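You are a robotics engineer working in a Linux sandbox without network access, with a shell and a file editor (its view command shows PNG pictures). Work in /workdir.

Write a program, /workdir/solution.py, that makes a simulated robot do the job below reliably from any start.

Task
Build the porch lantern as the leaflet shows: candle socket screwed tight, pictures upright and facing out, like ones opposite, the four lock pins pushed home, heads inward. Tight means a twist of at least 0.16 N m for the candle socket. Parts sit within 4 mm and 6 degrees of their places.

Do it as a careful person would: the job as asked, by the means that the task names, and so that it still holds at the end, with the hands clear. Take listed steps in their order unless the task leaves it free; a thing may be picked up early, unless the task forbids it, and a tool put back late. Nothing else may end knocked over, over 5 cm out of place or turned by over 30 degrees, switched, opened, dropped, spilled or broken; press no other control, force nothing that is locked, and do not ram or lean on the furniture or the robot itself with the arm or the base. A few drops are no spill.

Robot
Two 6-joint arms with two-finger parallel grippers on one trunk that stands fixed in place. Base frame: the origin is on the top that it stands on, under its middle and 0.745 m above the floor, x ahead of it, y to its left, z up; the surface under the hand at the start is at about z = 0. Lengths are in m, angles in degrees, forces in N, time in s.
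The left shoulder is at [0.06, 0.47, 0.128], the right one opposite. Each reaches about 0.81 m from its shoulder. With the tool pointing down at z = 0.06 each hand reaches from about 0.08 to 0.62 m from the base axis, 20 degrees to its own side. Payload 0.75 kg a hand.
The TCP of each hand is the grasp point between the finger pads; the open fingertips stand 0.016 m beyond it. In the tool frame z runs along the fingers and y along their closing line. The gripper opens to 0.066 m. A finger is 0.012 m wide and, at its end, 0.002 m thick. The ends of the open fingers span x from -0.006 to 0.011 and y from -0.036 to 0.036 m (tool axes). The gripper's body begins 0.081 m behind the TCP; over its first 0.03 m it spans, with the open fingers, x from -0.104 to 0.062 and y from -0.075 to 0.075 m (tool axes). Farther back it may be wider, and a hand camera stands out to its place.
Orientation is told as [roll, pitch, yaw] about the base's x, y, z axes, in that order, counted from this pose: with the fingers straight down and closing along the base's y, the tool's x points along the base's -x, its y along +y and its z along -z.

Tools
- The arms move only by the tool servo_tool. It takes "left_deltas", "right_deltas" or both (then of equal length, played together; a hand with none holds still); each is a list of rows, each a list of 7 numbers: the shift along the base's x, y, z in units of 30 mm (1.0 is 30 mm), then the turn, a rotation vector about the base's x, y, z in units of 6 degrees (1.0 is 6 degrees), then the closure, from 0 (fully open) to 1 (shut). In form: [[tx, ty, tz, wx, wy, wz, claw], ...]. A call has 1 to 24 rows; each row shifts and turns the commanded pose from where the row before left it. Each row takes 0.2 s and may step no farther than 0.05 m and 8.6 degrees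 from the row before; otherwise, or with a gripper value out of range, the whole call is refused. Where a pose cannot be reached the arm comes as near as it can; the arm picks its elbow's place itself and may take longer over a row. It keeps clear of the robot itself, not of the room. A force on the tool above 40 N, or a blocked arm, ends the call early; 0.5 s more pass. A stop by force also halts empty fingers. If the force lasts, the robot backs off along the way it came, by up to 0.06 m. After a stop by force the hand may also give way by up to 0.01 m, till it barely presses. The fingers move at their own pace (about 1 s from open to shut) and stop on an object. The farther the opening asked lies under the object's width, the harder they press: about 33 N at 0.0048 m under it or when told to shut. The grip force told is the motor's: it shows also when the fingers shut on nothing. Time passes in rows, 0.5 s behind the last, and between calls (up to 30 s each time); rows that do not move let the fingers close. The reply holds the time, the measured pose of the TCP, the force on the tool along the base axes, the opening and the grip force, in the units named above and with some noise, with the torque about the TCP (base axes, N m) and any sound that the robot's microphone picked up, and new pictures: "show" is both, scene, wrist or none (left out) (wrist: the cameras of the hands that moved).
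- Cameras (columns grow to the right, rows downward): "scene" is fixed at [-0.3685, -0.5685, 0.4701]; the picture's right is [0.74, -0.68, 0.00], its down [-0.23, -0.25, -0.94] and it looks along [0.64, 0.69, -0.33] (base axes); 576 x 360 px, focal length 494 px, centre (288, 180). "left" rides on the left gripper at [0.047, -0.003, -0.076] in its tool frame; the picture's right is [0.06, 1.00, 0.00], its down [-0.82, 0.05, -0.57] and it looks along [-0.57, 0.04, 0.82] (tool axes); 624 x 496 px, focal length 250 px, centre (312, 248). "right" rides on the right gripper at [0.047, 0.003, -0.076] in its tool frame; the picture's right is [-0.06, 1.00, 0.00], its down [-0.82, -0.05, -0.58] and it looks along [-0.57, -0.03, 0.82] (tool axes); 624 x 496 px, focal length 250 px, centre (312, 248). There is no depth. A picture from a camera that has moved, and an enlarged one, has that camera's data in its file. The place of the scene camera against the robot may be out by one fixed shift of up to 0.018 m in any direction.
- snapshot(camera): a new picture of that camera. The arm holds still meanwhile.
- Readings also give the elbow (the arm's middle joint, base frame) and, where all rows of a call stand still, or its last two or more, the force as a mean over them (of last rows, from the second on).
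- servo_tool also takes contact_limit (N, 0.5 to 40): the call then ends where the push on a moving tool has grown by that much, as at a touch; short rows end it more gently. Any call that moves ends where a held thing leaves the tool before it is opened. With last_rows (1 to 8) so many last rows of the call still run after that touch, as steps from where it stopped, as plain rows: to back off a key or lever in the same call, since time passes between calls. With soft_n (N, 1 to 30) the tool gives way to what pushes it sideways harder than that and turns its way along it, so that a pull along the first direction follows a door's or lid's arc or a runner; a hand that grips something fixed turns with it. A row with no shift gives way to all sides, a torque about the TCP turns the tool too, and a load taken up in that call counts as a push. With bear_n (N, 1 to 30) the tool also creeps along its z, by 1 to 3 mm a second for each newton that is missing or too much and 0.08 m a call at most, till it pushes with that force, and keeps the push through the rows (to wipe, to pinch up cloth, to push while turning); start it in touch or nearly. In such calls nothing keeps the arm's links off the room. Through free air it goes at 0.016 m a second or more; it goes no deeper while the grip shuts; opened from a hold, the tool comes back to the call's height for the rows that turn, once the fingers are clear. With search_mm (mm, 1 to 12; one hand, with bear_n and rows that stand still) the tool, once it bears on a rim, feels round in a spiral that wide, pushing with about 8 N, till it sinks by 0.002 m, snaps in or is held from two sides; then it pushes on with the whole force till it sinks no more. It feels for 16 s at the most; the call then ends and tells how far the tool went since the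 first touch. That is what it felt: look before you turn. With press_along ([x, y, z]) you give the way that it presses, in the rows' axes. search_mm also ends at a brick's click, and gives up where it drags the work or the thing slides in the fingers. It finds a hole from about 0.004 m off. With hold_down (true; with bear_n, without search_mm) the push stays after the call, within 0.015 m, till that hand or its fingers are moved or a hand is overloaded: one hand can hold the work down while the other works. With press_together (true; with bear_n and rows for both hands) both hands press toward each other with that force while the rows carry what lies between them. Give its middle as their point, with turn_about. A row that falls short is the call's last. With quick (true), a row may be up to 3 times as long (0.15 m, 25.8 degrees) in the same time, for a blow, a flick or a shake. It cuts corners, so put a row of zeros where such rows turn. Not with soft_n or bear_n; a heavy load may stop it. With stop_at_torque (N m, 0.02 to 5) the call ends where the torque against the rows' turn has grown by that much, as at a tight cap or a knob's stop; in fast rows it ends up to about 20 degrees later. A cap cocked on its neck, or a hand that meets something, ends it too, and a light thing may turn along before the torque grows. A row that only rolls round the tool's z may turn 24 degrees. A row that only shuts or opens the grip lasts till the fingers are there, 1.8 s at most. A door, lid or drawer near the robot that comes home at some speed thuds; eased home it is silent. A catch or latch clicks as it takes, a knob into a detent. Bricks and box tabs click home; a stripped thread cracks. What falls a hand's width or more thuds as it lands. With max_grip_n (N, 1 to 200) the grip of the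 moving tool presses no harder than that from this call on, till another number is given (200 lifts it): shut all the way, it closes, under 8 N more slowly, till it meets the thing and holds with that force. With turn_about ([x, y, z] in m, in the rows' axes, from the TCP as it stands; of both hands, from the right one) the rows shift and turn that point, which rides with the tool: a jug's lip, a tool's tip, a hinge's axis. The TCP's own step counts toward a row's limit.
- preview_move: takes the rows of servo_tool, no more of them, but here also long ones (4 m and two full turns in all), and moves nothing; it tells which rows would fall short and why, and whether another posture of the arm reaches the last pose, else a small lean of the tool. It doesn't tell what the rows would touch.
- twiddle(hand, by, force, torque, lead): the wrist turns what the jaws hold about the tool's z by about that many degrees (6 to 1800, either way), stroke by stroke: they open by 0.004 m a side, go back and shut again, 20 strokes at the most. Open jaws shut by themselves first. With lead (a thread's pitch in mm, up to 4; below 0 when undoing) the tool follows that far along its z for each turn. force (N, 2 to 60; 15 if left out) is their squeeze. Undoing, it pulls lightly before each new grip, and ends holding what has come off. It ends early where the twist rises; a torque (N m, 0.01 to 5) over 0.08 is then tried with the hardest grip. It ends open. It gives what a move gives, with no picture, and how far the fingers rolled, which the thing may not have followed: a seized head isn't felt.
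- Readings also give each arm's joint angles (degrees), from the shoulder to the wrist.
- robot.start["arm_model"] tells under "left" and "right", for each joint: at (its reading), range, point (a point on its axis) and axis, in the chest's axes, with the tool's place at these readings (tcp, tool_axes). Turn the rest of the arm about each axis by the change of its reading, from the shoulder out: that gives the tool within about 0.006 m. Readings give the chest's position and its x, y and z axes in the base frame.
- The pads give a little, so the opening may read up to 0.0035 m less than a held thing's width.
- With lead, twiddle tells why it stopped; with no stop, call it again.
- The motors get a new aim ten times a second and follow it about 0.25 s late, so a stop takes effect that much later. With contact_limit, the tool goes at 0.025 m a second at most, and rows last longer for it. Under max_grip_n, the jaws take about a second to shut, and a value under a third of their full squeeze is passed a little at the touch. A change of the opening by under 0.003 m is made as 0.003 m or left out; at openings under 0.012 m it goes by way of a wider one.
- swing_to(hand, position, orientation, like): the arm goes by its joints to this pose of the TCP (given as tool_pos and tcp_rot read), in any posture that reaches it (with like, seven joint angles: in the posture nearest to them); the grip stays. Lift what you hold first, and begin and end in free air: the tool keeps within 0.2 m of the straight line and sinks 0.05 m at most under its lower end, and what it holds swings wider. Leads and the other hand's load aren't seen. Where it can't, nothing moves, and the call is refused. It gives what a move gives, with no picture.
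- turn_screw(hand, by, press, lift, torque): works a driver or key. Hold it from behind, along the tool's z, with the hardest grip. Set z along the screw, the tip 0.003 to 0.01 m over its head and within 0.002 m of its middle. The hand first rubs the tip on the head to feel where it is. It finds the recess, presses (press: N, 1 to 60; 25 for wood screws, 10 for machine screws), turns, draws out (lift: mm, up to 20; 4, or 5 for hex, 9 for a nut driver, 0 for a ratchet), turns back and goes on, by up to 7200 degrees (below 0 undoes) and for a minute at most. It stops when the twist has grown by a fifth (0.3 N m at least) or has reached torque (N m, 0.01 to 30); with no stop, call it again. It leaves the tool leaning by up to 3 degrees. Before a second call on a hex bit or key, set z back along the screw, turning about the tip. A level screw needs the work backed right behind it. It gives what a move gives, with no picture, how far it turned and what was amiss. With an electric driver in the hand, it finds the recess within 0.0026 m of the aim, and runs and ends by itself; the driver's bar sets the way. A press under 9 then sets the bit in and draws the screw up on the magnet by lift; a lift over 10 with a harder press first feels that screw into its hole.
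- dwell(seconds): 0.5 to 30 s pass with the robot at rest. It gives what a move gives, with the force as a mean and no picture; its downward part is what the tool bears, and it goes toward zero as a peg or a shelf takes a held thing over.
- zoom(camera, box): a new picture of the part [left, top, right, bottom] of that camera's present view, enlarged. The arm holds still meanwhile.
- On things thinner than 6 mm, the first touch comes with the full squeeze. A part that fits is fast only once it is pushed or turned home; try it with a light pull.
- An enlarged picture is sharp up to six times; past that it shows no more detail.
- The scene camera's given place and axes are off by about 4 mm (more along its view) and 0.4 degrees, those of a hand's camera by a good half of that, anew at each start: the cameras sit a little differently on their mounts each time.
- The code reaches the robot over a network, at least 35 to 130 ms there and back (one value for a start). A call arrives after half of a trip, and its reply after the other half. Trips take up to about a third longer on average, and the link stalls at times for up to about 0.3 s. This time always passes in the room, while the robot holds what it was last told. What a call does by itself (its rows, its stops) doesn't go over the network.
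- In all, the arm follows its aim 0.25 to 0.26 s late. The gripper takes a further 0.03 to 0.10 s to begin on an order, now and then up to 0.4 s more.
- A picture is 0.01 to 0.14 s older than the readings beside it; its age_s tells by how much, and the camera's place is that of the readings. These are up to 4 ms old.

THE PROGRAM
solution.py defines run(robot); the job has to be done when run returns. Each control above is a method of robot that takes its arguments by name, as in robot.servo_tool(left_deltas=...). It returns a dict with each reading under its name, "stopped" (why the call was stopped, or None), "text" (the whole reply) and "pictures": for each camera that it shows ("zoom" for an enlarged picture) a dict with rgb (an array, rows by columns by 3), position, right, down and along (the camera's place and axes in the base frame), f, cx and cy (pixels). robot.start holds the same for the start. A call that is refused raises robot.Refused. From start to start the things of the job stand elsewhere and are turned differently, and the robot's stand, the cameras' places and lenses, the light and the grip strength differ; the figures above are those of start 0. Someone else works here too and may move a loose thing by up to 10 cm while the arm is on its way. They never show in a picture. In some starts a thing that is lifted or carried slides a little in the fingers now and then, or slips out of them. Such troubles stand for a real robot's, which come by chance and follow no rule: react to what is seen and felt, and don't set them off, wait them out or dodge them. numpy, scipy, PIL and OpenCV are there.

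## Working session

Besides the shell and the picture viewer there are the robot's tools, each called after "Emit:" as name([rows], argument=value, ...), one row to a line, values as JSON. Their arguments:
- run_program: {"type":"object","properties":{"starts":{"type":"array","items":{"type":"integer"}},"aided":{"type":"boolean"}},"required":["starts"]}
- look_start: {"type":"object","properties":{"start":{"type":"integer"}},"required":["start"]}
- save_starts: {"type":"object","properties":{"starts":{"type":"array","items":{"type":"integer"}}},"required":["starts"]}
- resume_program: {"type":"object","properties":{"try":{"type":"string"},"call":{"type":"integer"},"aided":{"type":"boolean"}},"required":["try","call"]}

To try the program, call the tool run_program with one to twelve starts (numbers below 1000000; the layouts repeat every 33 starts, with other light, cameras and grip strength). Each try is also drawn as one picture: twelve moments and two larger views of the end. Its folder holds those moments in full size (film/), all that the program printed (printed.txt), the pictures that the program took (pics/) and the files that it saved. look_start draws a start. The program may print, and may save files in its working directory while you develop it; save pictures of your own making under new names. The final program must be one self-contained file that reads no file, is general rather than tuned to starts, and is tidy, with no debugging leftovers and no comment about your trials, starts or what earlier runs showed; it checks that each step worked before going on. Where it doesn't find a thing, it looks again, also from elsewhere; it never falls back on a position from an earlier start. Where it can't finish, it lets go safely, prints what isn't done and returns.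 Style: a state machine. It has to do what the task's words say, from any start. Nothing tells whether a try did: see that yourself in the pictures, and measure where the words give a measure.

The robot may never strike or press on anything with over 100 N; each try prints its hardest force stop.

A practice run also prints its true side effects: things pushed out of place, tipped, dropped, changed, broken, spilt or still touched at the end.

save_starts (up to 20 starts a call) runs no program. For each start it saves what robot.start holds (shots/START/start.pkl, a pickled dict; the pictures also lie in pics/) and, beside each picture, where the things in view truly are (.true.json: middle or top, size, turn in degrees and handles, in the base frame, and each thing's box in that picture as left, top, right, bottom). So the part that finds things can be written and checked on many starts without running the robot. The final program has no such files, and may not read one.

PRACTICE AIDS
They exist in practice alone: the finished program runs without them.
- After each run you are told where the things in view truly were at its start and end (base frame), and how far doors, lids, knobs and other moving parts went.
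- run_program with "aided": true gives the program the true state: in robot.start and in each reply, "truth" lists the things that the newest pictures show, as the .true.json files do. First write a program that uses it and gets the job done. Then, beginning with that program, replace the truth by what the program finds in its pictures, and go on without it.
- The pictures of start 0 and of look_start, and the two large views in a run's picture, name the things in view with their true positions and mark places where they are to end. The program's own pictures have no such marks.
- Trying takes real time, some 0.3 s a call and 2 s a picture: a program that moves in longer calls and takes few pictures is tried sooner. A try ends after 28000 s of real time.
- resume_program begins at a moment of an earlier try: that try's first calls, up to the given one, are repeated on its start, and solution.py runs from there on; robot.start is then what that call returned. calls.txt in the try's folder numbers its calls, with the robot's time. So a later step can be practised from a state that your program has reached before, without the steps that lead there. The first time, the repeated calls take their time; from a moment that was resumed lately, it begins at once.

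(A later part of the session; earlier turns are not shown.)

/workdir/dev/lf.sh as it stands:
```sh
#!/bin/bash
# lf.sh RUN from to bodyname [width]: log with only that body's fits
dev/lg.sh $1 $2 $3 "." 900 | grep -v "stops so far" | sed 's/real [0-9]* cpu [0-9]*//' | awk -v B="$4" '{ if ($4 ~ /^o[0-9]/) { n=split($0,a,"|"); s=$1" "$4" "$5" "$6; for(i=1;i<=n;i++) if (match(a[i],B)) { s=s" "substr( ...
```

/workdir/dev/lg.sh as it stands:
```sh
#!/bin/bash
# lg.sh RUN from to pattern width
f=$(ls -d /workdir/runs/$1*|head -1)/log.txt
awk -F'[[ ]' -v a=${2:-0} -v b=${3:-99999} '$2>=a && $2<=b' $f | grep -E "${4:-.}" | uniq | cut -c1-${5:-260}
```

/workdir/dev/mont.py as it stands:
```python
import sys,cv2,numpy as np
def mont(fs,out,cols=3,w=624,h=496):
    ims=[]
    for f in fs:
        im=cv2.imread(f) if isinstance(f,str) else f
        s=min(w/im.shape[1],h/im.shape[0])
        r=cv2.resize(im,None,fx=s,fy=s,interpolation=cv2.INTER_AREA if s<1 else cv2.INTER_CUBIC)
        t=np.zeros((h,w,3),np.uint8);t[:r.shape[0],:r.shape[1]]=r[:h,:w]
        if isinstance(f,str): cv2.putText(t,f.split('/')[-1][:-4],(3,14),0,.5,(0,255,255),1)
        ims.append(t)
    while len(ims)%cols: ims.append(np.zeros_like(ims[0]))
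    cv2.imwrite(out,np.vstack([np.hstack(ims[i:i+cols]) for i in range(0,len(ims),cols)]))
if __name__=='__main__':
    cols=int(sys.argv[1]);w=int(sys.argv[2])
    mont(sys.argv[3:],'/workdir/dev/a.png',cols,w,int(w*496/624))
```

Emit:
run_program(starts=[2,3,5,7,12,13,14,16,18,21,25,29])

```text
start 2: the program ran to its end; ended at 364 s after 186 calls; force stops 0; side effects: none; picture: runs/035_start2/film.png
truly, at the start (base frame, m): lantern base middle [0.434, 0.019, 0.021], turned -98.0 degrees; battery candle middle [0.535, -0.224, 0.037], turned 20.0 degrees; grooved post middle [0.385, 0.298, 0.105], turned -98.0 degrees; lock pin middle [0.203, 0.435, 0.008], turned -24.0 degrees; grooved post middle [0.45, 0.289, 0.105], turned -8.0 degrees; lock pin middle [0.5, 0.15, 0.008], turned -167.0 degrees; grooved post middle [0.376, 0.234, 0.105], turned -98.0 degrees; lock pin middle [0.235, 0.032, 0.008], turned -23.0 degrees; grooved post middle [0.44, 0.224, 0.105], turned -8.0 degrees; lock pin middle [0.12, -0.023, 0.008], turned -45.0 degrees; maple panel middle [0.312, -0.184, 0.078], turned -83.0 degrees; pine panel middle [0.348, -0.179, 0.078], turned -83.0 degrees; maple panel middle [0.443, -0.167, 0.078], turned -83.0 degrees; pine panel middle [0.392, -0.173, 0.078], turned -83.0 degrees; lantern frame middle [0.341, 0.436, 0.022], turned 11.0 degrees; candle socket middle [0.277, 0.156, 0.015], turned -42.0 degrees
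truly, at the end (base frame, m): lantern base middle [0.434, 0.019, 0.021], turned -98.0 degrees; battery candle middle [0.535, -0.224, 0.037], turned 20.0 degrees; grooved post middle [0.385, 0.298, 0.105], turned -98.0 degrees; lock pin middle [0.203, 0.435, 0.008], turned -24.0 degrees; grooved post middle [0.45, 0.289, 0.105], turned -8.0 degrees; lock pin middle [0.5, 0.15, 0.008], turned -167.0 degrees; grooved post middle [0.376, 0.234, 0.105], turned -98.0 degrees; lock pin middle [0.235, 0.032, 0.008], turned -23.0 degrees; grooved post middle [0.44, 0.224, 0.105], turned -8.0 degrees; lock pin middle [0.12, -0.023, 0.008], turned -45.0 degrees; maple panel middle [0.312, -0.184, 0.078], turned -83.0 degrees; pine panel middle [0.348, -0.179, 0.078], turned -83.0 degrees; maple panel middle [0.443, -0.167, 0.078], turned -83.0 degrees; pine panel middle [0.392, -0.173, 0.078], turned -83.0 degrees; lantern frame middle [0.341, 0.436, 0.022], turned 11.0 degrees; candle socket middle [0.277, 0.156, 0.015], turned -42.0 degrees
choose: no grip brings the socket to its place
choose: no grip brings the socket to its place
choose: no grip brings the socket to its place
choose: no grip brings the socket to its place
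choose: no grip brings the socket to its place
choose: no grip brings the socket to its place
choose: no grip brings the socket to its place
choose: no grip brings the socket to its place
Not in place: socket, candle, post, post, post, post, panel, panel, panel, panel, frame, pin, pin, pin, pin
[186 364s] END None real 543 cpu 64

start 3: the program ran to its end; ended at 2636 s after 1864 calls; force stops 0; side effects: none; picture: runs/035_start3/film.png
truly, at the start (base frame, m): lantern base middle [0.454, 0.06, 0.021], turned -40.0 degrees; battery candle middle [0.17, -0.096, 0.037], turned 78.0 degrees; grooved post middle [0.419, 0.368, 0.105], turned -86.0 degrees; lock pin middle [0.253, 0.249, 0.008], turned 77.0 degrees; grooved post middle [0.484, 0.373, 0.105], turned 4.0 degrees; lock pin middle [0.3, 0.126, 0.008], turned -146.0 degrees; grooved post middle [0.424, 0.303, 0.105], turned -86.0 degrees; lock pin middle [0.231, 0.339, 0.008], turned 157.0 degrees; grooved post middle [0.488, 0.308, 0.105], turned 4.0 degrees; maple panel middle [0.354, -0.145, 0.078], turned -108.0 degrees; pine panel middle [0.389, -0.156, 0.078], turned -108.0 degrees; maple panel middle [0.48, -0.185, 0.078], turned -108.0 degrees; pine panel middle [0.431, -0.169, 0.078], turned -108.0 degrees; lantern frame middle [0.407, 0.531, 0.022], turned 137.0 degrees; candle socket middle [0.261, -0.015, 0.015], turned -4.0 degrees; panel holder middle [0.413, -0.164, 0.013], turned -108.0 degrees
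truly, at the end (base frame, m): lantern base middle [0.394, 0.117, 0.021], turned -40.0 degrees; battery candle middle [0.394, 0.117, 0.087], turned 3.0 degrees; grooved post middle [0.479, 0.125, 0.108], turned 140.0 degrees; lock pin middle [0.402, 0.033, 0.194], turned 50.0 degrees; grooved post middle [0.309, 0.11, 0.108], turned -40.0 degrees; lock pin middle [0.309, 0.11, 0.194], turned -39.0 degrees; grooved post middle [0.401, 0.033, 0.108], turned 50.0 degrees; lock pin middle [0.386, 0.202, 0.194], turned -130.0 degrees; grooved post middle [0.386, 0.202, 0.108], turned -129.0 degrees; lock pin middle [0.478, 0.126, 0.194], turned 141.0 degrees; maple panel middle [0.44, 0.079, 0.104], turned 50.0 degrees; pine panel middle [0.355, 0.071, 0.104], turned -40.0 degrees; maple panel middle [0.347, 0.156, 0.104], turned -130.0 degrees; pine panel middle [0.432, 0.163, 0.104], turned 140.0 degrees; lantern frame middle [0.394, 0.118, 0.196], turned -130.0 degrees; candle socket middle [0.394, 0.117, 0.049], turned 61.0 degrees
study_panels: the pictures on the panels were not made out
study_panels: the pictures on the panels were not made out
The lantern is built.
[1864 2636s] END None real 4098 cpu 281

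start 5: the program ran to its end; ended at 2515 s after 1813 calls; force stops 0; side effects: none; picture: runs/035_start5/film.png
truly, at the start (base frame, m): lantern base middle [0.356, -0.011, 0.021], turned -178.0 degrees; battery candle middle [0.217, 0.061, 0.037], turned 68.0 degrees; grooved post middle [0.301, 0.286, 0.105], turned -78.0 degrees; grooved post middle [0.365, 0.3, 0.105], turned 12.0 degrees; lock pin middle [0.186, 0.223, 0.008], turned 107.0 degrees; grooved post middle [0.315, 0.223, 0.105], turned -78.0 degrees; lock pin middle [0.295, 0.122, 0.008], turned -97.0 degrees; grooved post middle [0.379, 0.237, 0.105], turned 12.0 degrees; lock pin middle [0.455, 0.122, 0.008], turned 144.0 degrees; maple panel middle [0.287, -0.243, 0.078], turned -70.0 degrees; pine panel middle [0.322, -0.231, 0.078], turned -70.0 degrees; maple panel middle [0.411, -0.198, 0.078], turned -70.0 degrees; pine panel middle [0.363, -0.216, 0.078], turned -70.0 degrees; lantern frame middle [0.383, 0.457, 0.022], turned -91.0 degrees; candle socket middle [0.178, 0.137, 0.015], turned 78.0 degrees; post holder middle [0.34, 0.262, 0.016], turned -78.0 degrees
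truly, at the end (base frame, m): lantern base middle [0.355, -0.009, 0.021], turned -178.0 degrees; grooved post middle [0.296, -0.07, 0.108], turned 1.0 degrees; lock pin middle [0.292, 0.05, 0.194], turned -88.0 degrees; grooved post middle [0.416, -0.067, 0.108], turned 92.0 degrees; lock pin middle [0.412, 0.053, 0.194], turned -178.0 degrees; grooved post middle [0.413, 0.053, 0.108], turned -178.0 degrees; lock pin middle [0.296, -0.07, 0.194], turned 3.0 degrees; grooved post middle [0.293, 0.05, 0.108], turned -88.0 degrees; lock pin middle [0.416, -0.066, 0.194], turned 92.0 degrees; maple panel middle [0.414, -0.007, 0.104], turned 92.0 degrees; pine panel middle [0.355, -0.069, 0.104], turned 1.0 degrees; maple panel middle [0.294, -0.01, 0.104], turned -89.0 degrees; pine panel middle [0.352, 0.052, 0.104], turned -179.0 degrees; lantern frame middle [0.354, -0.008, 0.196], turned 91.0 degrees; post holder middle [0.339, 0.263, 0.016], turned -78.0 degrees; panel holder middle [0.345, -0.222, 0.013], turned -70.0 degrees
survey: the panel was not found
insert: the socket did not go in
insert: the socket did not go in
study_panels: the pictures on the panels were not made out
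verify: the pin stands 11 mm out
The lantern is built.
[1813 2515s] END None real 4074 cpu 294

start 7: the program ran to its end; ended at 2891 s after 1922 calls; force stops 0; side effects: none; picture: runs/035_start7/film.png
truly, at the start (base frame, m): lantern base middle [0.393, 0.055, 0.021], turned -100.0 degrees; battery candle middle [0.243, -0.295, 0.037], turned -125.0 degrees; grooved post middle [0.319, 0.26, 0.105], turned -85.0 degrees; lock pin middle [0.242, 0.521, 0.008], turned 160.0 degrees; grooved post middle [0.384, 0.266, 0.105], turned 5.0 degrees; lock pin middle [0.495, 0.233, 0.008], turned 63.0 degrees; grooved post middle [0.325, 0.195, 0.105], turned -85.0 degrees; lock pin middle [0.195, 0.423, 0.008], turned -13.0 degrees; grooved post middle [0.39, 0.201, 0.105], turned 5.0 degrees; lock pin middle [0.24, 0.091, 0.008], turned -78.0 degrees; maple panel middle [0.196, -0.189, 0.078], turned -79.0 degrees; pine panel middle [0.232, -0.182, 0.078], turned -79.0 degrees; maple panel middle [0.325, -0.164, 0.078], turned -79.0 degrees; pine panel middle [0.275, -0.173, 0.078], turned -79.0 degrees; lantern frame middle [0.449, 0.447, 0.022], turned -86.0 degrees; candle socket middle [0.425, -0.082, 0.015], turned 86.0 degrees
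truly, at the end (base frame, m): lantern base middle [0.344, 0.057, 0.021], turned -100.0 degrees; battery candle middle [0.344, 0.057, 0.087], turned 129.0 degrees; grooved post middle [0.274, 0.008, 0.108], turned -10.0 degrees; lock pin middle [0.413, 0.106, 0.194], turned 171.0 degrees; grooved post middle [0.392, -0.013, 0.108], turned 80.0 degrees; lock pin middle [0.274, 0.008, 0.194], turned -9.0 degrees; grooved post middle [0.413, 0.106, 0.108], turned 171.0 degrees; lock pin middle [0.295, 0.127, 0.194], turned -100.0 degrees; grooved post middle [0.295, 0.127, 0.108], turned -100.0 degrees; lock pin middle [0.392, -0.012, 0.194], turned 80.0 degrees; maple panel middle [0.353, 0.116, 0.104], turned 170.0 degrees; pine panel middle [0.284, 0.067, 0.104], turned -100.0 degrees; maple panel middle [0.333, -0.003, 0.104], turned -10.0 degrees; pine panel middle [0.403, 0.046, 0.104], turned 80.0 degrees; lantern frame middle [0.343, 0.057, 0.196], turned 170.0 degrees; candle socket middle [0.344, 0.057, 0.049], turned 158.0 degrees
study_panels: the pictures on the panels were not made out
study_panels: the pictures on the panels were not made out
study_panels: the pictures on the panels were not made out
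verify: the pin stands 15 mm out
The lantern is built.
[1922 2891s] END None real 4435 cpu 303

start 12: the program ran to its end; ended at 2646 s after 1864 calls; force stops 1, the hardest at 40 N; side effects: none; picture: runs/035_start12/film.png
truly, at the start (base frame, m): lantern base middle [0.475, 0.077, 0.021], turned 110.0 degrees; battery candle middle [0.305, 0.051, 0.037], turned 22.0 degrees; grooved post middle [0.374, 0.341, 0.105], turned -58.0 degrees; lock pin middle [0.196, 0.113, 0.008], turned -99.0 degrees; grooved post middle [0.429, 0.376, 0.105], turned 32.0 degrees; lock pin middle [0.27, 0.323, 0.008], turned -42.0 degrees; grooved post middle [0.409, 0.286, 0.105], turned -58.0 degrees; lock pin middle [0.172, 0.315, 0.008], turned -90.0 degrees; grooved post middle [0.464, 0.321, 0.105], turned 32.0 degrees; lock pin middle [0.186, 0.037, 0.008], turned 51.0 degrees; maple panel middle [0.401, -0.117, 0.078], turned -113.0 degrees; pine panel middle [0.434, -0.132, 0.078], turned -113.0 degrees; maple panel middle [0.522, -0.169, 0.078], turned -113.0 degrees; pine panel middle [0.475, -0.149, 0.078], turned -113.0 degrees; lantern frame middle [0.489, 0.53, 0.022], turned -122.0 degrees; candle socket middle [0.259, -0.21, 0.015], turned -105.0 degrees
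truly, at the end (base frame, m): lantern base middle [0.38, 0.106, 0.021], turned 113.0 degrees; battery candle middle [0.38, 0.107, 0.087], turned -168.0 degrees; grooved post middle [0.348, 0.027, 0.108], turned 23.0 degrees; lock pin middle [0.413, 0.185, 0.194], turned -157.0 degrees; grooved post middle [0.459, 0.074, 0.108], turned 113.0 degrees; lock pin middle [0.348, 0.028, 0.194], turned 23.0 degrees; grooved post middle [0.412, 0.184, 0.108], turned -157.0 degrees; lock pin middle [0.458, 0.075, 0.194], turned 112.0 degrees; grooved post middle [0.302, 0.138, 0.108], turned -68.0 degrees; lock pin middle [0.302, 0.139, 0.194], turned -68.0 degrees; maple panel middle [0.357, 0.161, 0.104], turned -157.0 degrees; pine panel middle [0.254, 0.206, 0.021], turned 29.0 degrees; maple panel middle [0.404, 0.051, 0.104], turned 23.0 degrees; pine panel middle [0.435, 0.129, 0.104], turned 113.0 degrees; lantern frame middle [0.38, 0.106, 0.196], turned -158.0 degrees; candle socket middle [0.38, 0.106, 0.049], turned -84.0 degrees
insert: the socket did not go in
verify: the pin stands 9 mm out
The lantern is built.
[1864 2646s] END None real 4262 cpu 285

start 13: the program ran to its end; ended at 2317 s after 1531 calls; force stops 0; side effects: none; picture: runs/035_start13/film.png
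truly, at the start (base frame, m): lantern base middle [0.251, 0.022, 0.021], turned 110.0 degrees; battery candle middle [0.203, -0.164, 0.037], turned 7.0 degrees; grooved post middle [0.27, 0.271, 0.105], turned -54.0 degrees; lock pin middle [0.313, 0.382, 0.008], turned 156.0 degrees; grooved post middle [0.322, 0.309, 0.105], turned 36.0 degrees; lock pin middle [0.396, 0.082, 0.008], turned -121.0 degrees; grooved post middle [0.308, 0.218, 0.105], turned -54.0 degrees; lock pin middle [0.095, 0.271, 0.008], turned -169.0 degrees; grooved post middle [0.361, 0.257, 0.105], turned 36.0 degrees; lock pin middle [0.448, 0.07, 0.008], turned 112.0 degrees; maple panel middle [0.299, -0.238, 0.078], turned -64.0 degrees; pine panel middle [0.332, -0.221, 0.078], turned -64.0 degrees; maple panel middle [0.417, -0.179, 0.078], turned -64.0 degrees; pine panel middle [0.371, -0.202, 0.078], turned -64.0 degrees; lantern frame middle [0.535, 0.34, 0.022], turned -124.0 degrees; candle socket middle [0.401, -0.051, 0.015], turned 8.0 degrees
truly, at the end (base frame, m): lantern base middle [0.251, 0.023, 0.021], turned 110.0 degrees; battery candle middle [0.251, 0.024, 0.087], turned 89.0 degrees; grooved post middle [0.216, -0.054, 0.108], turned 20.0 degrees; lock pin middle [0.217, -0.053, 0.194], turned 21.0 degrees; grooved post middle [0.329, -0.012, 0.108], turned 110.0 degrees; lock pin middle [0.287, 0.101, 0.194], turned -160.0 degrees; grooved post middle [0.287, 0.101, 0.108], turned -160.0 degrees; lock pin middle [0.175, 0.059, 0.194], turned -69.0 degrees; grooved post middle [0.174, 0.059, 0.108], turned -69.0 degrees; lock pin middle [0.329, -0.01, 0.194], turned 110.0 degrees; maple panel middle [0.23, 0.079, 0.104], turned -159.0 degrees; pine panel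 middle [0.195, 0.002, 0.104], turned -70.0 degrees; maple panel middle [0.273, -0.033, 0.104], turned 20.0 degrees; pine panel middle [0.307, 0.045, 0.104], turned 111.0 degrees; lantern frame middle [0.252, 0.024, 0.196], turned 20.0 degrees; candle socket middle [0.251, 0.023, 0.049], turned 12.0 degrees
study_panels: the pictures on the panels were not made out
study_panels: the pictures on the panels were not made out
carry: no free way for the left arm
The lantern is built.
[1531 2317s] END None real 3669 cpu 276

start 14: the program ran to its end; ended at 2797 s after 1880 calls; force stops 0; side effects: none; picture: runs/035_start14/film.png
truly, at the start (base frame, m): lantern base middle [0.383, 0.061, 0.021], turned -89.0 degrees; battery candle middle [0.135, -0.006, 0.037], turned 3.0 degrees; grooved post middle [0.314, 0.266, 0.105], turned -57.0 degrees; lock pin middle [0.221, 0.207, 0.008], turned -13.0 degrees; grooved post middle [0.369, 0.302, 0.105], turned 33.0 degrees; lock pin middle [0.196, 0.15, 0.008], turned 34.0 degrees; grooved post middle [0.35, 0.212, 0.105], turned -57.0 degrees; lock pin middle [0.496, 0.234, 0.008], turned 85.0 degrees; grooved post middle [0.404, 0.248, 0.105], turned 33.0 degrees; lock pin middle [0.224, 0.087, 0.008], turned -92.0 degrees; maple panel middle [0.287, -0.141, 0.078], turned -93.0 degrees; pine panel middle [0.324, -0.143, 0.078], turned -93.0 degrees; maple panel middle [0.419, -0.148, 0.078], turned -93.0 degrees; pine panel middle [0.368, -0.145, 0.078], turned -93.0 degrees; lantern frame middle [0.26, 0.456, 0.022], turned -165.0 degrees; candle socket middle [0.499, -0.071, 0.015], turned -38.0 degrees
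truly, at the end (base frame, m): lantern base middle [0.314, 0.049, 0.021], turned -88.0 degrees; battery candle middle [0.313, 0.048, 0.087], turned 36.0 degrees; grooved post middle [0.255, -0.013, 0.108], turned 2.0 degrees; lock pin middle [0.37, 0.111, 0.194], turned -178.0 degrees; grooved post middle [0.375, -0.01, 0.108], turned 92.0 degrees; lock pin middle [0.252, 0.107, 0.194], turned -89.0 degrees; grooved post middle [0.372, 0.11, 0.108], turned -178.0 degrees; lock pin middle [0.255, -0.013, 0.194], turned 2.0 degrees; grooved post middle [0.252, 0.107, 0.108], turned -89.0 degrees; lock pin middle [0.375, -0.008, 0.194], turned 93.0 degrees; maple panel middle [0.373, 0.051, 0.104], turned 92.0 degrees; pine panel middle [0.311, 0.109, 0.104], turned -178.0 degrees; maple panel middle [0.253, 0.047, 0.104], turned -88.0 degrees; pine panel middle [0.315, -0.011, 0.104], turned 2.0 degrees; lantern frame middle [0.313, 0.049, 0.196], turned -88.0 degrees; candle socket middle [0.314, 0.049, 0.049], turned -151.0 degrees
study_panels: the pictures on the panels were not made out
study_panels: the pictures on the panels were not made out
study_panels: the pictures on the panels were not made out
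study_panels: the pictures on the panels were not made out
The lantern is built.
[1880 2797s] END None real 4342 cpu 315

start 16: the program ran to its end; ended at 1802 s after 776 calls; force stops 0; side effects: none; picture: runs/035_start16/film.png
truly, at the start (base frame, m): lantern base middle [0.378, -0.009, 0.021], turned -29.0 degrees; battery candle middle [0.181, -0.129, 0.037], turned 108.0 degrees; grooved post middle [0.422, 0.245, 0.105], turned -103.0 degrees; grooved post middle [0.485, 0.23, 0.105], turned -13.0 degrees; lock pin middle [0.213, 0.254, 0.008], turned -170.0 degrees; grooved post middle [0.407, 0.182, 0.105], turned -103.0 degrees; lock pin middle [0.224, 0.121, 0.008], turned -39.0 degrees; grooved post middle [0.47, 0.167, 0.105], turned -13.0 degrees; lock pin middle [0.215, -0.043, 0.008], turned -36.0 degrees; maple panel middle [0.378, -0.2, 0.078], turned -113.0 degrees; pine panel middle [0.412, -0.214, 0.078], turned -113.0 degrees; maple panel middle [0.5, -0.251, 0.078], turned -113.0 degrees; pine panel middle [0.452, -0.231, 0.078], turned -113.0 degrees; lantern frame middle [0.397, 0.397, 0.022], turned 130.0 degrees; candle socket middle [0.136, -0.025, 0.015], turned -144.0 degrees; post holder middle [0.446, 0.206, 0.016], turned -103.0 degrees
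truly, at the end (base frame, m): lantern base middle [0.341, 0.03, 0.021], turned -30.0 degrees; battery candle middle [0.341, 0.03, 0.087], turned 106.0 degrees; grooved post middle [0.423, 0.052, 0.108], turned 150.0 degrees; lock pin middle [0.14, 0.356, 0.008], turned -31.0 degrees; grooved post middle [0.363, -0.052, 0.108], turned 60.0 degrees; grooved post middle [0.259, 0.007, 0.108], turned -29.0 degrees; lock pin middle [0.224, 0.121, 0.008], turned -39.0 degrees; grooved post middle [0.319, 0.111, 0.108], turned -120.0 degrees; lock pin middle [0.215, -0.043, 0.008], turned -36.0 degrees; maple panel middle [0.378, -0.2, 0.078], turned -113.0 degrees; pine panel middle [0.412, -0.214, 0.078], turned -113.0 degrees; maple panel middle [0.5, -0.251, 0.078], turned -113.0 degrees; pine panel middle [0.452, -0.231, 0.078], turned -113.0 degrees; lantern frame middle [0.397, 0.397, 0.022], turned 130.0 degrees; candle socket middle [0.341, 0.03, 0.049], turned -78.0 degrees; panel holder middle [0.436, -0.224, 0.013], turned -113.0 degrees
seek: the panel holder was not found again
seek: the panel holder was not found again
seek: the panel holder was not found again
seek: the panel holder was not found again
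seek: the panel holder was not found again
seek: the panel holder was not found again
seek: the panel holder was not found again
seek: the panel holder was not found again
Not in place: panel, panel, panel, panel, frame, pin, pin, pin, pin
[776 1802s] END None real 2981 cpu 708

start 18: the program ran to its end; ended at 1845 s after 1251 calls; force stops 0; side effects: none; picture: runs/035_start18/film.png
truly, at the start (base frame, m): lantern base middle [0.458, 0.093, 0.021], turned -122.0 degrees; battery candle middle [0.269, 0.199, 0.037], turned -99.0 degrees; grooved post middle [0.456, 0.352, 0.105], turned -83.0 degrees; lock pin middle [0.362, 0.247, 0.008], turned 110.0 degrees; grooved post middle [0.521, 0.36, 0.105], turned 7.0 degrees; lock pin middle [0.247, 0.045, 0.008], turned 49.0 degrees; grooved post middle [0.464, 0.287, 0.105], turned -83.0 degrees; lock pin middle [0.297, 0.346, 0.008], turned 160.0 degrees; grooved post middle [0.529, 0.295, 0.105], turned 7.0 degrees; lock pin middle [0.352, 0.483, 0.008], turned -3.0 degrees; maple panel middle [0.356, -0.152, 0.078], turned -66.0 degrees; pine panel middle [0.39, -0.138, 0.078], turned -66.0 degrees; maple panel middle [0.477, -0.099, 0.078], turned -66.0 degrees; pine panel middle [0.43, -0.12, 0.078], turned -66.0 degrees; lantern frame middle [0.476, 0.553, 0.022], turned 169.0 degrees; candle socket middle [0.17, 0.151, 0.015], turned -129.0 degrees
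truly, at the end (base frame, m): lantern base middle [0.43, 0.121, 0.021], turned -123.0 degrees; battery candle middle [0.43, 0.121, 0.087], turned -9.0 degrees; grooved post middle [0.513, 0.139, 0.108], turned 147.0 degrees; lock pin middle [0.362, 0.247, 0.008], turned 110.0 degrees; grooved post middle [0.447, 0.038, 0.108], turned 57.0 degrees; lock pin middle [0.247, 0.045, 0.008], turned 49.0 degrees; grooved post middle [0.346, 0.104, 0.108], turned -33.0 degrees; lock pin middle [0.297, 0.346, 0.008], turned 160.0 degrees; grooved post middle [0.412, 0.204, 0.108], turned -123.0 degrees; lock pin middle [0.352, 0.483, 0.008], turned -3.0 degrees; maple panel middle [0.396, 0.071, 0.104], turned -33.0 degrees; pine panel middle [0.379, 0.153, 0.104], turned -123.0 degrees; maple panel middle [0.462, 0.172, 0.104], turned 148.0 degrees; pine panel middle [0.48, 0.089, 0.104], turned 57.0 degrees; lantern frame middle [0.476, 0.553, 0.022], turned 169.0 degrees; post holder middle [0.492, 0.323, 0.016], turned -83.0 degrees
insert: the post did not go in
study_panels: the pictures on the panels were not made out
choose: no grip brings the panel to its place
choose: no grip brings the panel to its place
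choose: no grip brings the panel to its place
choose: no grip brings the panel to its place
choose: no grip brings the panel to its place
choose: no grip brings the panel to its place
choose: no grip brings the panel to its place
choose: no grip brings the panel to its place
Not in place: panel, frame, pin, pin, pin, pin
[1251 1845s] END None real 2723 cpu 190

start 21: the program ran to its end; ended at 2876 s after 2274 calls; force stops 0; side effects: none; picture: runs/035_start21/film.png
truly, at the start (base frame, m): lantern base middle [0.411, 0.044, 0.021], turned -139.0 degrees; battery candle middle [0.51, -0.108, 0.037], turned 14.0 degrees; grooved post middle [0.247, 0.31, 0.105], turned -108.0 degrees; grooved post middle [0.309, 0.29, 0.105], turned -18.0 degrees; lock pin middle [0.44, 0.226, 0.008], turned 36.0 degrees; grooved post middle [0.227, 0.248, 0.105], turned -108.0 degrees; lock pin middle [0.156, 0.187, 0.008], turned 87.0 degrees; grooved post middle [0.289, 0.228, 0.105], turned -18.0 degrees; lock pin middle [0.19, -0.078, 0.008], turned 29.0 degrees; maple panel middle [0.304, -0.181, 0.078], turned -76.0 degrees; pine panel middle [0.34, -0.172, 0.078], turned -76.0 degrees; maple panel middle [0.432, -0.15, 0.078], turned -76.0 degrees; pine panel middle [0.382, -0.162, 0.078], turned -76.0 degrees; lantern frame middle [0.302, 0.437, 0.022], turned -1.0 degrees; candle socket middle [0.166, 0.076, 0.015], turned -52.0 degrees; panel holder middle [0.364, -0.166, 0.013], turned -76.0 degrees
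truly, at the end (base frame, m): lantern base middle [0.371, 0.08, 0.021], turned -140.0 degrees; battery candle middle [0.372, 0.08, 0.087], turned -32.0 degrees; grooved post middle [0.456, 0.073, 0.108], turned 130.0 degrees; lock pin middle [0.365, -0.005, 0.194], turned 40.0 degrees; grooved post middle [0.287, 0.087, 0.108], turned -49.0 degrees; lock pin middle [0.287, 0.086, 0.194], turned -50.0 degrees; grooved post middle [0.364, -0.005, 0.108], turned 40.0 degrees; lock pin middle [0.377, 0.163, 0.194], turned -139.0 degrees; grooved post middle [0.378, 0.164, 0.108], turned -140.0 degrees; lock pin middle [0.456, 0.073, 0.194], turned 131.0 degrees; maple panel middle [0.41, 0.034, 0.104], turned 40.0 degrees; pine panel middle [0.325, 0.041, 0.104], turned -50.0 degrees; maple panel middle [0.332, 0.126, 0.104], turned -140.0 degrees; pine panel middle [0.417, 0.118, 0.104], turned 130.0 degrees; lantern frame middle [0.371, 0.079, 0.196], turned 40.0 degrees; candle socket middle [0.371, 0.08, 0.049], turned 28.0 degrees
insert: the socket did not go in
insert: the socket did not go in
grasp: servo_tool was refused: row 1 steps farther than a row can; nothing moved
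insert: the panel did not go in
verify: the pin is not in its seat
The lantern is built.
[2274 2876s] END None real 4634 cpu 268

start 25: the program ran to its end; ended at 2104 s after 1500 calls; force stops 0; side effects: none; picture: runs/035_start25/film.png
truly, at the start (base frame, m): lantern base middle [0.199, 0.129, 0.021], turned 40.0 degrees; battery candle middle [0.159, -0.079, 0.037], turned 178.0 degrees; grooved post middle [0.261, 0.374, 0.105], turned -74.0 degrees; lock pin middle [0.26, 0.508, 0.008], turned 85.0 degrees; grooved post middle [0.324, 0.392, 0.105], turned 16.0 degrees; lock pin middle [0.371, 0.251, 0.008], turned -12.0 degrees; grooved post middle [0.279, 0.312, 0.105], turned -74.0 degrees; lock pin middle [0.063, 0.285, 0.008], turned 7.0 degrees; grooved post middle [0.341, 0.329, 0.105], turned 16.0 degrees; lock pin middle [0.467, 0.138, 0.008], turned -105.0 degrees; maple panel middle [0.296, -0.158, 0.078], turned -59.0 degrees; pine panel middle [0.328, -0.139, 0.078], turned -59.0 degrees; maple panel middle [0.41, -0.09, 0.078], turned -59.0 degrees; pine panel middle [0.366, -0.117, 0.078], turned -59.0 degrees; lantern frame middle [0.462, 0.542, 0.022], turned 37.0 degrees; candle socket middle [0.503, -0.166, 0.015], turned 180.0 degrees
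truly, at the end (base frame, m): lantern base middle [0.199, 0.128, 0.021], turned 40.0 degrees; battery candle middle [0.199, 0.128, 0.087], turned 37.0 degrees; grooved post middle [0.191, 0.044, 0.108], turned 40.0 degrees; lock pin middle [0.192, 0.045, 0.194], turned 41.0 degrees; grooved post middle [0.114, 0.136, 0.108], turned -50.0 degrees; lock pin middle [0.283, 0.121, 0.194], turned 130.0 degrees; grooved post middle [0.284, 0.121, 0.108], turned 130.0 degrees; lock pin middle [0.207, 0.213, 0.194], turned -141.0 degrees; grooved post middle [0.207, 0.213, 0.108], turned -141.0 degrees; lock pin middle [0.114, 0.136, 0.194], turned -50.0 degrees; maple panel middle [0.238, 0.082, 0.104], turned 40.0 degrees; pine panel middle [0.153, 0.09, 0.104], turned -50.0 degrees; maple panel middle [0.161, 0.174, 0.104], turned -141.0 degrees; pine panel middle [0.245, 0.167, 0.104], turned 130.0 degrees; lantern frame middle [0.199, 0.129, 0.196], turned -140.0 degrees; candle socket middle [0.199, 0.128, 0.049], turned 83.0 degrees
The lantern is built.
[1500 2104s] END None real 3320 cpu 219

start 29: the program ran to its end; ended at 2549 s after 1494 calls; force stops 0; side effects: none; picture: runs/035_start29/film.png
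truly, at the start (base frame, m): lantern base middle [0.446, 0.048, 0.021], turned -128.0 degrees; battery candle middle [0.221, 0.004, 0.037], turned -156.0 degrees; grooved post middle [0.362, 0.288, 0.105], turned -90.0 degrees; lock pin middle [0.268, 0.313, 0.008], turned 13.0 degrees; grooved post middle [0.427, 0.287, 0.105], turned 0.0 degrees; lock pin middle [0.156, 0.386, 0.008], turned 95.0 degrees; grooved post middle [0.362, 0.222, 0.105], turned -90.0 degrees; lock pin middle [0.233, 0.137, 0.008], turned -115.0 degrees; grooved post middle [0.427, 0.222, 0.105], turned 0.0 degrees; lock pin middle [0.538, 0.224, 0.008], turned -9.0 degrees; maple panel middle [0.435, -0.189, 0.078], turned -96.0 degrees; pine panel middle [0.471, -0.193, 0.078], turned -96.0 degrees; maple panel middle [0.566, -0.202, 0.078], turned -96.0 degrees; pine panel middle [0.515, -0.197, 0.078], turned -96.0 degrees; lantern frame middle [0.492, 0.431, 0.022], turned -45.0 degrees; candle socket middle [0.297, -0.182, 0.015], turned -121.0 degrees
truly, at the end (base frame, m): lantern base middle [0.391, 0.046, 0.021], turned -125.0 degrees; battery candle middle [0.391, 0.046, 0.087], turned -132.0 degrees; grooved post middle [0.308, 0.031, 0.108], turned -35.0 degrees; lock pin middle [0.268, 0.313, 0.008], turned 13.0 degrees; grooved post middle [0.406, -0.038, 0.108], turned 55.0 degrees; lock pin middle [0.156, 0.386, 0.008], turned 95.0 degrees; grooved post middle [0.475, 0.06, 0.108], turned 145.0 degrees; lock pin middle [0.233, 0.137, 0.008], turned -115.0 degrees; grooved post middle [0.376, 0.129, 0.108], turned -126.0 degrees; lock pin middle [0.538, 0.224, 0.008], turned -9.0 degrees; maple panel middle [0.415, 0.137, 0.065], turned 81.0 degrees; pine panel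 middle [0.471, -0.193, 0.078], turned -96.0 degrees; maple panel middle [0.357, -0.003, 0.104], turned -36.0 degrees; pine panel middle [0.515, -0.197, 0.078], turned -96.0 degrees; lantern frame middle [0.492, 0.431, 0.022], turned -45.0 degrees; candle socket middle [0.391, 0.046, 0.049], turned -63.0 degrees
drag: the base slipped out of the left hand
carry: no free way for the left arm
verify: the panel is not where it was left
approach: the panel is not where it was
survey: the panel was not found
survey: the panel was not found
survey: the panel was not found
survey: the panel was not found
approach: the panel is not where it was
approach: the panel is not where it was
Not in place: panel, panel, panel, frame, pin, pin, pin, pin
[1494 2549s] END None real 3827 cpu 476
```

```bash
cd /workdir; grep -E "FAILED|SEATED|MOVE.*panel|STOPPED|thud|sound" runs/035_start12/log.txt | cut -c1-200 | sed -n '8,50p'
```

```text
[771 p124 1119s] SEATED post1 [ 0.  -0.   0.3  0.1 -0.  -0. ] dd 0.65 fast True base [387.5 104.5] 24.2
[807 p134 1185s] MOVE panel0 right grip200 lean75 [56. -0. 70.] -> [172.  92. 107.] short0 THEN panel0 left grip104 lean24 [-32.  -0. 142.] -> None short0
[838 p139 1240s] MOVE panel0 left grip104 lean24 [-32.  -0. 142.] -> None short0
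[945 p155 1367s] SEATED panel0 [ 0.4  0.6  0.4  0.1 -0.1  0.6] dd 0.25 fast True base [387.5 104.6] 24.2
[945 p155 1367s] MOVE panel3 right grip96 lean16 [  0.  -0. 142.] -> [165. -95. 107.] short0 THEN panel3 left grip201 lean90 [57. -0. 68.] -> None short0
[977 p161 1416s] MOVE panel3 left grip201 lean90 [57. -0. 68.] -> None short0
[1010 p166 1476s] MOVE panel3 right grip64 lean64 [ -8.   0. 139.] -> None short0
[1108 p183 1603s] SEATED panel3 [-0.7  0.7  0.2  0.2 -0.   0.1] dd 0.23 fast True base [387.3 104.7] 24.2
[1108 p183 1603s] MOVE panel1 right grip199 lean60 [54. -0. 72.] -> [180.   0. 100.] short0 THEN panel1 left grip15 lean24 [ -2.   0. 142.] -> None short0
[1139 p188 1661s] MOVE panel1 left grip15 lean24 [ -2.   0. 142.] -> None short0
[1241 p204 1784s] STOPPED servo_tool stopped in row 2 (left hand): the force on the tool passed its limit at 40 N (the readings are from after the stop); the commanded pose is now the measured one
[1261 p208 1818s] SEATED panel1 [  0.   -0.1 -30.5   0.2   0.    0.2] dd 5.75 fast True base [385.3 105.9] 23.1
[1261 p208 1818s] MOVE panel2 right grip94 lean8 [-35.   0. 142.] -> [ 180. -120.  100.] short0 THEN panel2 left grip190 lean75 [ 56.  -0. 135.] -> None short0
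[1293 p214 1866s] MOVE panel2 left grip190 lean75 [ 56.  -0. 135.] -> None short0
[1385 p226 1995s] SEATED panel2 [ 0.  -0.1  0.4 -0.1  0.   0.1] dd 0.22 fast True base [385.5 105.6] 23.1
[1452 p238 2076s] SEATED frame [ 0.5  0.3  0.4  0.1 -0.1  0. ] dd 0.27 fast True base [385.2 105.6] 23.0
[1523 p253 2180s] SEATED pin2 [-12.3  -0.3   0.1   0.1   0.3  -0. ] dd 0.76 fast False base [385.2 105.5] 23.2
[1544 p255 2213s] SEATED pin2 [-8.9 -0.1  0.   0.1 -0.   0.1] dd 0.45 fast False base [385.2 105.7] 23.1
[1544 p255 2213s] FAILED verify the pin stands 9 mm out
[1572 p258 2250s] SEATED pin2 [-1.2 -0.2  0.2  0.9 -0.3 -1.3] dd 0.26 fast True base [385.3 105.6] 23.1
[1645 p272 2342s] SEATED pin3 [-17.   -0.    0.   -0.6  -0.3  -1.2] dd 0.38 fast False base [385.4 105.4] 23.2
[1676 p275 2386s] SEATED pin3 [-0.5 -0.1  0.   0.1 -1.1 -0.3] dd 0.25 fast True base [385.7 105. ] 23.0
[1744 p286 2472s] SEATED pin0 [-13.    0.1   0.1  -0.3   0.1  -0.4] dd 0.75 fast False base [385.6 105.1] 23.1
[1770 p289 2514s] SEATED pin0 [-0.2 -0.4  0.1  1.  -0.9 -0.3] dd 0.25 fast True base [385.5 105.4] 22.9
[1833 p300 2592s] SEATED pin1 [-11.5   0.1   0.2  -0.   -0.3  -0.1] dd 0.42 fast False base [385.7 105.4] 22.7
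[1859 p303 2634s] SEATED pin1 [-0.1 -0.1  0.1  0.1 -1.2  0.3] dd 0.26 fast True base [385.6 105.5] 22.7
```

View /workdir/runs/035_start12/film.png

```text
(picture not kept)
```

```bash
cd /workdir; dev/lf.sh 035_start12 1172 1261 "panel1" 420 | grep -v " mv \| grip "; echo; grep -E "FAILED|SEATED|MOVE|STOPPED|thud|sound" runs/035_start29/log.txt | cut -c1-200 | sed -n '1,8p;20,45p'
```

```text
[1176 o197 right z1.4 panel1 115 0.67 s2.2 1.1 panel1 158 0.80 s2.3 7.8
[1176]  doubt 1.76 miss [[-4.3, -11.8, 41.8], [-3.8, -11.5, 42.5]] inhand [ 7.1 -5.6 -0.4 -3.  -0.4  1.2]
[1177 o198 right z3.3 panel1 194 0.78 s0.9 0.2
[1177]  doubt 1.63 miss [[-4.3, -11.8, 41.8], [-3.8, -11.5, 42.6]] inhand [ 7.2 -5.6 -0.4 -3.  -0.4  1.3]
[1178 o199 right z2.7 panel1 170 0.74 s0.6 0.1 panel1 154 0.84 s1.3 5.7
[1178]  doubt 1.47 miss [[-4.3, -11.9, 41.8], [-3.6, -11.6, 42.6]] inhand [ 7.3 -5.6 -0.4 -3.  -0.4  1.3]
[1182 o200 right z2.5 panel1 161 0.23 s1.0 BAD 0.7 panel1 241 0.92 s2.0 4.8
[1182]  doubt 2.32 miss [[4.7, -11.7, 39.9], [4.2, -11.8, 42.7]] inhand [11.1  2.1 -2.3  0.6 -1.3  0.6]
[1183 o201 right z6.0 panel1 258 0.90 s0.1 0.0
[1183]  doubt 2.18 miss [[4.7, -11.5, 40.0], [4.1, -11.7, 42.7]] inhand [11.   2.1 -2.2  0.6 -1.2  0.6]
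[1184 o202 right z5.4 panel1 103 0.82 s0.2 0.0
[1184] == insert 
[1195]  adv l left 1.9 (lat|left|F) 8.3|11.4|4 2.4|8.4|11 0.9|7.0|11 0.6|4.8|8 0.7|3.1|11 0.9|3.4|14 0.6|3.3|-3 0.7|3.4|5 0.7|3.4|7 1.1|2.8|3 1.3|1.9|9 rot [-0.7 -0.5  0. ] w 4.0
[1201]  adv l left -0.0 (lat|left|F) 1.3|15.9|8 1.7|14.7|15 4.7|12.1|20 2.8|10.2|19 3.3|4.7|16 2.3|-0.0|15 rot [ 0.3  0.5 -0.2] w 4.0
[1202 o203 left z1.5 panel1 197 0.56 s2.5 1.5 panel1 199 0.62 s0.6 1.2
[1202]  doubt 10.97 miss [[-2.3, 2.2, 11.2], [-2.0, 2.4, 8.5]] inhand [10.6  1.4 -1.7  0.5 -0.4  1. ]
[1203 o204 left z4.5 panel1 323 0.71 s1.3 1.9 panel1 324 0.76 s0.3 0.3
[1209]  adv l left 0.1 (lat|left|F) 1.4|10.2|14 1.3|8.1|13 0.9|6.8|12 0.6|3.7|13 0.5|1.6|11 1.4|0.1|12 rot [0.3 0.3 0.2] w 4.0
[1209]  doubt 10.36 miss [[-0.8, 1.1, -6.5], [-0.6, 1.3, -7.3]] inhand [ 8.5  1.3 -1.8  0.5  0.2  1.1]
[1209] == press 
[1241] STOPPED servo_tool stopped in row 2 (left hand): the force on the tool passed its limit at 40 N (the readings are from after the stop); the commanded pose is now the measured one
[1241]  adv l left 11.3 (lat|left|F) 1.3|121.1|13 1.0|117.2|12 0.8|115.4|14 2.1|113.5|16 3.0|111.4|17 4.0|110.1|19 4.0|109.2|21 3.5|108.3|18 5.1|106.5|25 4.4|105.0|29 4.5|104.1|25 3.6|103.0|26 1.4|95.7|26 1.0|88.7|27 0.9|82.1|27 2.3|78.0|29 1.8|70.8|27 2.8|67.5|27 1.9|60.8|28 1.4|55.3|28 2.5|51.1|28 2.0|47.1|27 2.7|42.9|27 1.6|37.3|26 2.7|33.2|26 1.4|27.9|26 3.2|24.9|26 2.4|20.3|27 1.2|13.7|28 3.2|12.8|32 5.6|11.3|34
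[1249]  adv l left 0.6 (lat|left|F) 2.6|24.9|4 2.7|21.8|5 0.6|14.9|4 2.2|10.2|7 0.3|5.4|5 0.3|0.6|6 rot [ 0.4  0.3 -0.2] w 13.0
[1250 o205 left z1.8 panel1 97 0.75 s2.5 30.4
[1251 o206 scene z6.0 panel1 52 0.15 s1.4 BAD 6.7 panel1 52 0.16 s1.3 BAD 4.7
[1255 o207 left z1.9 panel1 95 0.46 s1.7 BAD 1.8 panel1 94 0.51 s1.5 1.9
[1261 o208 left z2.2 panel1 14 0.23 s1.9 BAD 11.0 panel1 15 0.22 s1.9 BAD 10.9
[1261] SEATED panel1 [  0.   -0.1 -30.5   0.2   0.    0.2] dd 5.75 fast True base [385.3 105.9] 23.1
[1261] PLAN 6.5 panel2 right grip94 lean8 [-35.   0. 142.] -> [ 180. -120.  100.] short0 THEN panel2 left grip190 lean75 [ 56.  -0. 135.] -> None short0 3s
[1261] MOVE panel2 right grip94 lean8 [-35.   0. 142.] -> [ 180. -120.  100.] short0 THEN panel2 left grip190 lean75 [ 56.  -0. 135.] -> None short0

[94 p32 194s] MOVE candle left grip26 lean0 [ 1.  2. 51.] -> [120.  80.   0.] short0
[136 p37 250s] MOVE base left grip137 lean8 [ 1. -1. 53.] -> [338.  40.  -0.] short0
[173 p39 294s] FAILED drag the base slipped out of the left hand
[178 p40 302s] MOVE socket right grip27 lean8 [-1. -1. 33.] -> [120.   0.   0.] short0
[223 p45 357s] MOVE socket left grip52 lean0 [ 0.  0. 33.] -> [381.  47.  34.] short0
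[397 p57 628s] STOPPED servo_tool stopped in row 16 (left hand): the torque grew by the amount asked; the commanded pose is now the measured one
[441 p58 670s] SEATED socket [-0.   0.   0.6 -0.1 -0.2 -0. ] dd 0.37 fast True base [380.9  47.1] 56.9
[441 p58 670s] MOVE candle left grip26 lean0 [ 1.  2. 51.] -> [381.  47.  50.] short0
[827 p120 1238s] FAILED carry no free way for the left arm
[907 p137 1345s] SEATED panel3 [-0.2  0.5  0.3  0.1 -0.  -0. ] dd 0.20 fast True base [380.9  47.2] 56.9
[907 p137 1345s] MOVE panel0 right grip89 lean0 [-37.   0. 142.] -> [ 180. -120.  100.] short0 THEN panel0 left grip189 lean60 [ 54.  -0. 137.] -> None short0
[939 p143 1401s] MOVE panel0 left grip189 lean60 [ 54.  -0. 137.] -> None short0
[1059 p163 1561s] SEATED panel0 [ 0. -0.  0.  0. -0.  0.] dd 30.52 fast False base [383.9  47.8] 55.5
[1059 p163 1561s] FAILED verify the panel is not where it was left
[1078 p166 1643s] MOVE panel0 left grip92 lean8 [-18.   0. 142.] -> [419.  96.  34.] short0
[1084 p168 1655s] FAILED approach the panel is not where it was
[1196 p203 1925s] FAILED survey the panel was not found
[1287 p227 2121s] FAILED survey the panel was not found
[1379 p254 2308s] FAILED survey the panel was not found
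[1467 p275 2505s] FAILED survey the panel was not found
[1476 p278 2516s] MOVE panel0 left grip106 lean32 [  3.  -0. 142.] -> [418.  97.  34.] short24
[1481 p280 2526s] FAILED approach the panel is not where it was
[1487 p282 2535s] MOVE panel0 left grip107 lean32 [-14.  -0. 142.] -> [418.  97.  34.] short16
[1492 p284 2544s] FAILED approach the panel is not where it was
```

```bash
cd /workdir; dev/lg.sh 035_start12 1150 1204 " o[0-9]+ |doubt|==|mv" 330 | sed -E "s/ Mz .* w / w /; s/ eq \[.*//; s/ p[0-9]+ [0-9]+s\]/]/"; cd runs/035_start12; python ../../dev/mont.py 4 480 $PWD/o19{3,4,6,7}.jpg $PWD/o20{0,1,3,4}.jpg
```

```text
[1163]  mv r 25  at [ 272.  -375.1  358.6] miss [-3.2 -1.6  3.6] [ 0.2 -0.4 -0. ] F [1.8, 0.5, -4.6] w 19.1
[1164] o191 left z1.6 base 13 0.83 s1.0 0.4|panel1 197 0.74 s1.2 1.0|panel1 199 0.75 s0.6 1.4|panelholder 122 0.68 s1.0 0.3|panelholder 122 0.69 s0.4 0.5
[1164] == choose real 2593 cpu 190
[1164] == carry real 2598 cpu 194
[1166]  mv l 17  at [332.4  78.7 357.9] miss [ 1.1 -2.9 -5. ] [ 0.2  0.4 -0. ] F [11.2, -13.9, 12.4] w 4.0
[1166] == align real 2608 cpu 194
[1167] o192 left z1.6 base 25 0.97 s0.2 0.1|post3 58 0.74 s1.7 0.3|post3 45 0.90 s0.7 0.3|panel1 191 0.79 s0.5 0.3|panelholder 118 0.76 s1.0 0.3|post2 127 0.84 s0.7 0.1|panel2 22 0.48 s0.6 BAD 0.1|panel3 62 0.97 s1.7 0.1|candle 17 0.51 s2.2 BAD 0.4
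[1167]  doubt 2.94 miss [[-0.2, -1.0, 42.6], [-0.1, -1.1, 41.5]] inhand [-1.1  1.5  0.4  0.5  0.7  0.9]
[1168] o193 left z4.4 post3 106 0.90 s0.5 0.1|panel1 337 0.81 s0.4 0.2|panelholder 259 0.55 s2.0 0.4|panelholder 262 0.59 s1.1 0.5|panel2 23 0.44 s0.2 BAD 0.0|panel3 63 0.97 s0.2 0.0
[1169] o194 scene z6.0 base 86 0.88 s0.2 0.0|post1 67 0.71 s0.7 0.1|post1 67 0.73 s0.2 0.2|post3 38 0.86 s0.6 0.1|panel1 38 0.97 s1.5 2.5|panelholder 109 0.54 s1.0 0.2|panelholder 109 0.55 s0.5 0.3|panel0 30 0.63 s0.3 0.0
[1169]  doubt 0.47 miss [[0.9, -3.8, 41.8], [1.0, -3.7, 42.7]] inhand [ 2.   1.5  0.3  0.5 -0.4  0.9]
[1170] o195 scene z6.0 base 175 0.82 s0.5 0.1|post1 86 0.69 s0.6 0.1|post1 94 0.74 s0.8 0.1|post3 36 0.93 s0.2 0.0|panel1 25 0.97 s0.2 0.1|panel0 30 0.60 s0.4 0.1
[1170]  doubt 0.38 miss [[0.9, -3.8, 41.7], [1.0, -3.7, 42.6]] inhand [ 2.   1.5  0.2  0.5 -0.4  0.9]
[1171] o196 scene z6.0 base 57 0.83 s0.2 0.0|post1 68 0.75 s0.5 0.1|post3 36 0.93 s0.2 0.0|panel1 37 0.97 s0.1 0.1|panelholder 201 0.57 s2.0 0.3|panelholder 201 0.59 s0.5 0.5|panel0 29 0.60 s0.4 0.0
[1171]  doubt 0.33 miss [[1.0, -3.8, 41.7], [1.0, -3.7, 42.5]] inhand [ 1.9  1.5  0.2  0.5 -0.3  0.9]
[1174]  mv r 27  at [277.9  19.6 249.3] miss [-2.3  0.7 -6. ] [-0.5  0.3  0.2] F [-2.7, -8.7, -0.1] w 19.1
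[1175]  mv r 1  at [280.   19.2 249.9] miss [-0.2  0.3 -5.4] [-0.1  0.4 -0.1] F [-0.7, 0.4, -4.7] w 19.1
[1176] o197 right z1.4 post1 98 0.86 s1.4 0.8|post3 86 0.74 s1.2 0.5|post3 86 0.74 s1.1 0.5|panel1 115 0.67 s2.2 1.1|panel1 158 0.80 s2.3 7.8|frame 15 0.91 s0.7 0.7|post0 113 0.91 s1.3 0.3|post2 28 0.84 s0.2 0.0|panel0 29 0.62 s0.4 0.1
[1176]  doubt 1.76 miss [[-4.3, -11.8, 41.8], [-3.8, -11.5, 42.5]] inhand [ 7.1 -5.6 -0.4 -3.  -0.4  1.2]
[1177] o198 right z3.3 post1 257 0.89 s1.7 0.3|panel1 194 0.78 s0.9 0.2|frame 52 0.85 s4.3 1.2|frame 52 0.87 s1.2 3.6|post0 298 0.83 s2.3 0.3|panel0 70 0.60 s0.4 0.1
[1177]  doubt 1.63 miss [[-4.3, -11.8, 41.8], [-3.8, -11.5, 42.6]] inhand [ 7.2 -5.6 -0.4 -3.  -0.4  1.3]
[1178] o199 right z2.7 post3 177 0.83 s0.5 0.1|panel1 170 0.74 s0.6 0.1|panel1 154 0.84 s1.3 5.7|post0 227 0.86 s2.1 0.3|post2 30 0.92 s0.5 0.1
[1178]  doubt 1.47 miss [[-4.3, -11.9, 41.8], [-3.6, -11.6, 42.6]] inhand [ 7.3 -5.6 -0.4 -3.  -0.4  1.3]
[1181]  mv r 37  at [ 436.5 -154.2  336.8] miss [ 2.7 -1.3  1.4] [ 0.2 -0.7 -0.2] F [-14.0, -3.2, -6.1] w 19.1
[1182] o200 right z2.5 post1 59 0.61 s0.4 0.4|post1 70 0.66 s0.4 0.2|post3 90 0.84 s0.5 0.1|panel1 161 0.23 s1.0 BAD 0.7|panel1 241 0.92 s2.0 4.8|frame 50 0.90 s1.2 1.0|post0 132 0.81 s1.4 0.2|post2 78 0.85 s0.9 0.2|panel0 52 0.74 s0.4 0.1|panel3 115 0.67 s0.6 0.1|postholder 16 0.76 s1.3 0.3|pin2 31 0.67 s1.0 0.4|pin2
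[1182]  doubt 2.32 miss [[4.7, -11.7, 39.9], [4.2, -11.8, 42.7]] inhand [11.1  2.1 -2.3  0.6 -1.3  0.6]
[1183] o201 right z6.0 post1 144 0.90 s1.2 0.2|post3 69 0.78 s0.8 0.1|panel1 258 0.90 s0.1 0.0|panel0 81 0.62 s0.7 0.1
[1183]  doubt 2.18 miss [[4.7, -11.5, 40.0], [4.1, -11.7, 42.7]] inhand [11.   2.1 -2.2  0.6 -1.2  0.6]
[1184] o202 right z5.4 post1 135 0.89 s0.8 0.1|post3 212 0.82 s0.6 0.1|panel1 103 0.82 s0.2 0.0|panel0 88 0.68 s0.5 0.1|panel3 117 0.67 s0.3 0.0|pin2 57 0.65 s0.7 0.1|pin2 56 0.66 s0.3 0.1
[1184] == insert real 2658 cpu 200
[1202] o203 left z1.5 base 39 0.52 s1.2 0.7|base 39 0.58 s0.7 3.3|post3 59 0.69 s0.4 0.0|post3 56 0.74 s0.7 0.1|panel1 197 0.56 s2.5 1.5|panel1 199 0.62 s0.6 1.2|panelholder 80 0.66 s1.2 0.5|panelholder 81 0.66 s0.8 0.7|post2 133 0.16 s1.2 BAD 0.3|panel3 67 0.16 s3.4 BAD 0.6|candle 40 0.05 s0.5 BAD 0.1|socket 40 0.20 
[1202]  doubt 10.97 miss [[-2.3, 2.2, 11.2], [-2.0, 2.4, 8.5]] inhand [10.6  1.4 -1.7  0.5 -0.4  1. ]
[1203] o204 left z4.5 base 10 0.36 s0.4 BAD 0.1|base 13 0.93 s0.6 3.1|post3 115 0.43 s0.6 BAD 0.1|post3 99 0.46 s0.9 BAD 0.2|panel1 323 0.71 s1.3 1.9|panel1 324 0.76 s0.3 0.3|panelholder 229 0.48 s1.4 0.3|panelholder 228 0.45 s1.0 BAD 0.6|panel2 12 0.25 s0.1 BAD 0.0|panel3 74 0.00 s0.0 BAD 0.0
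```

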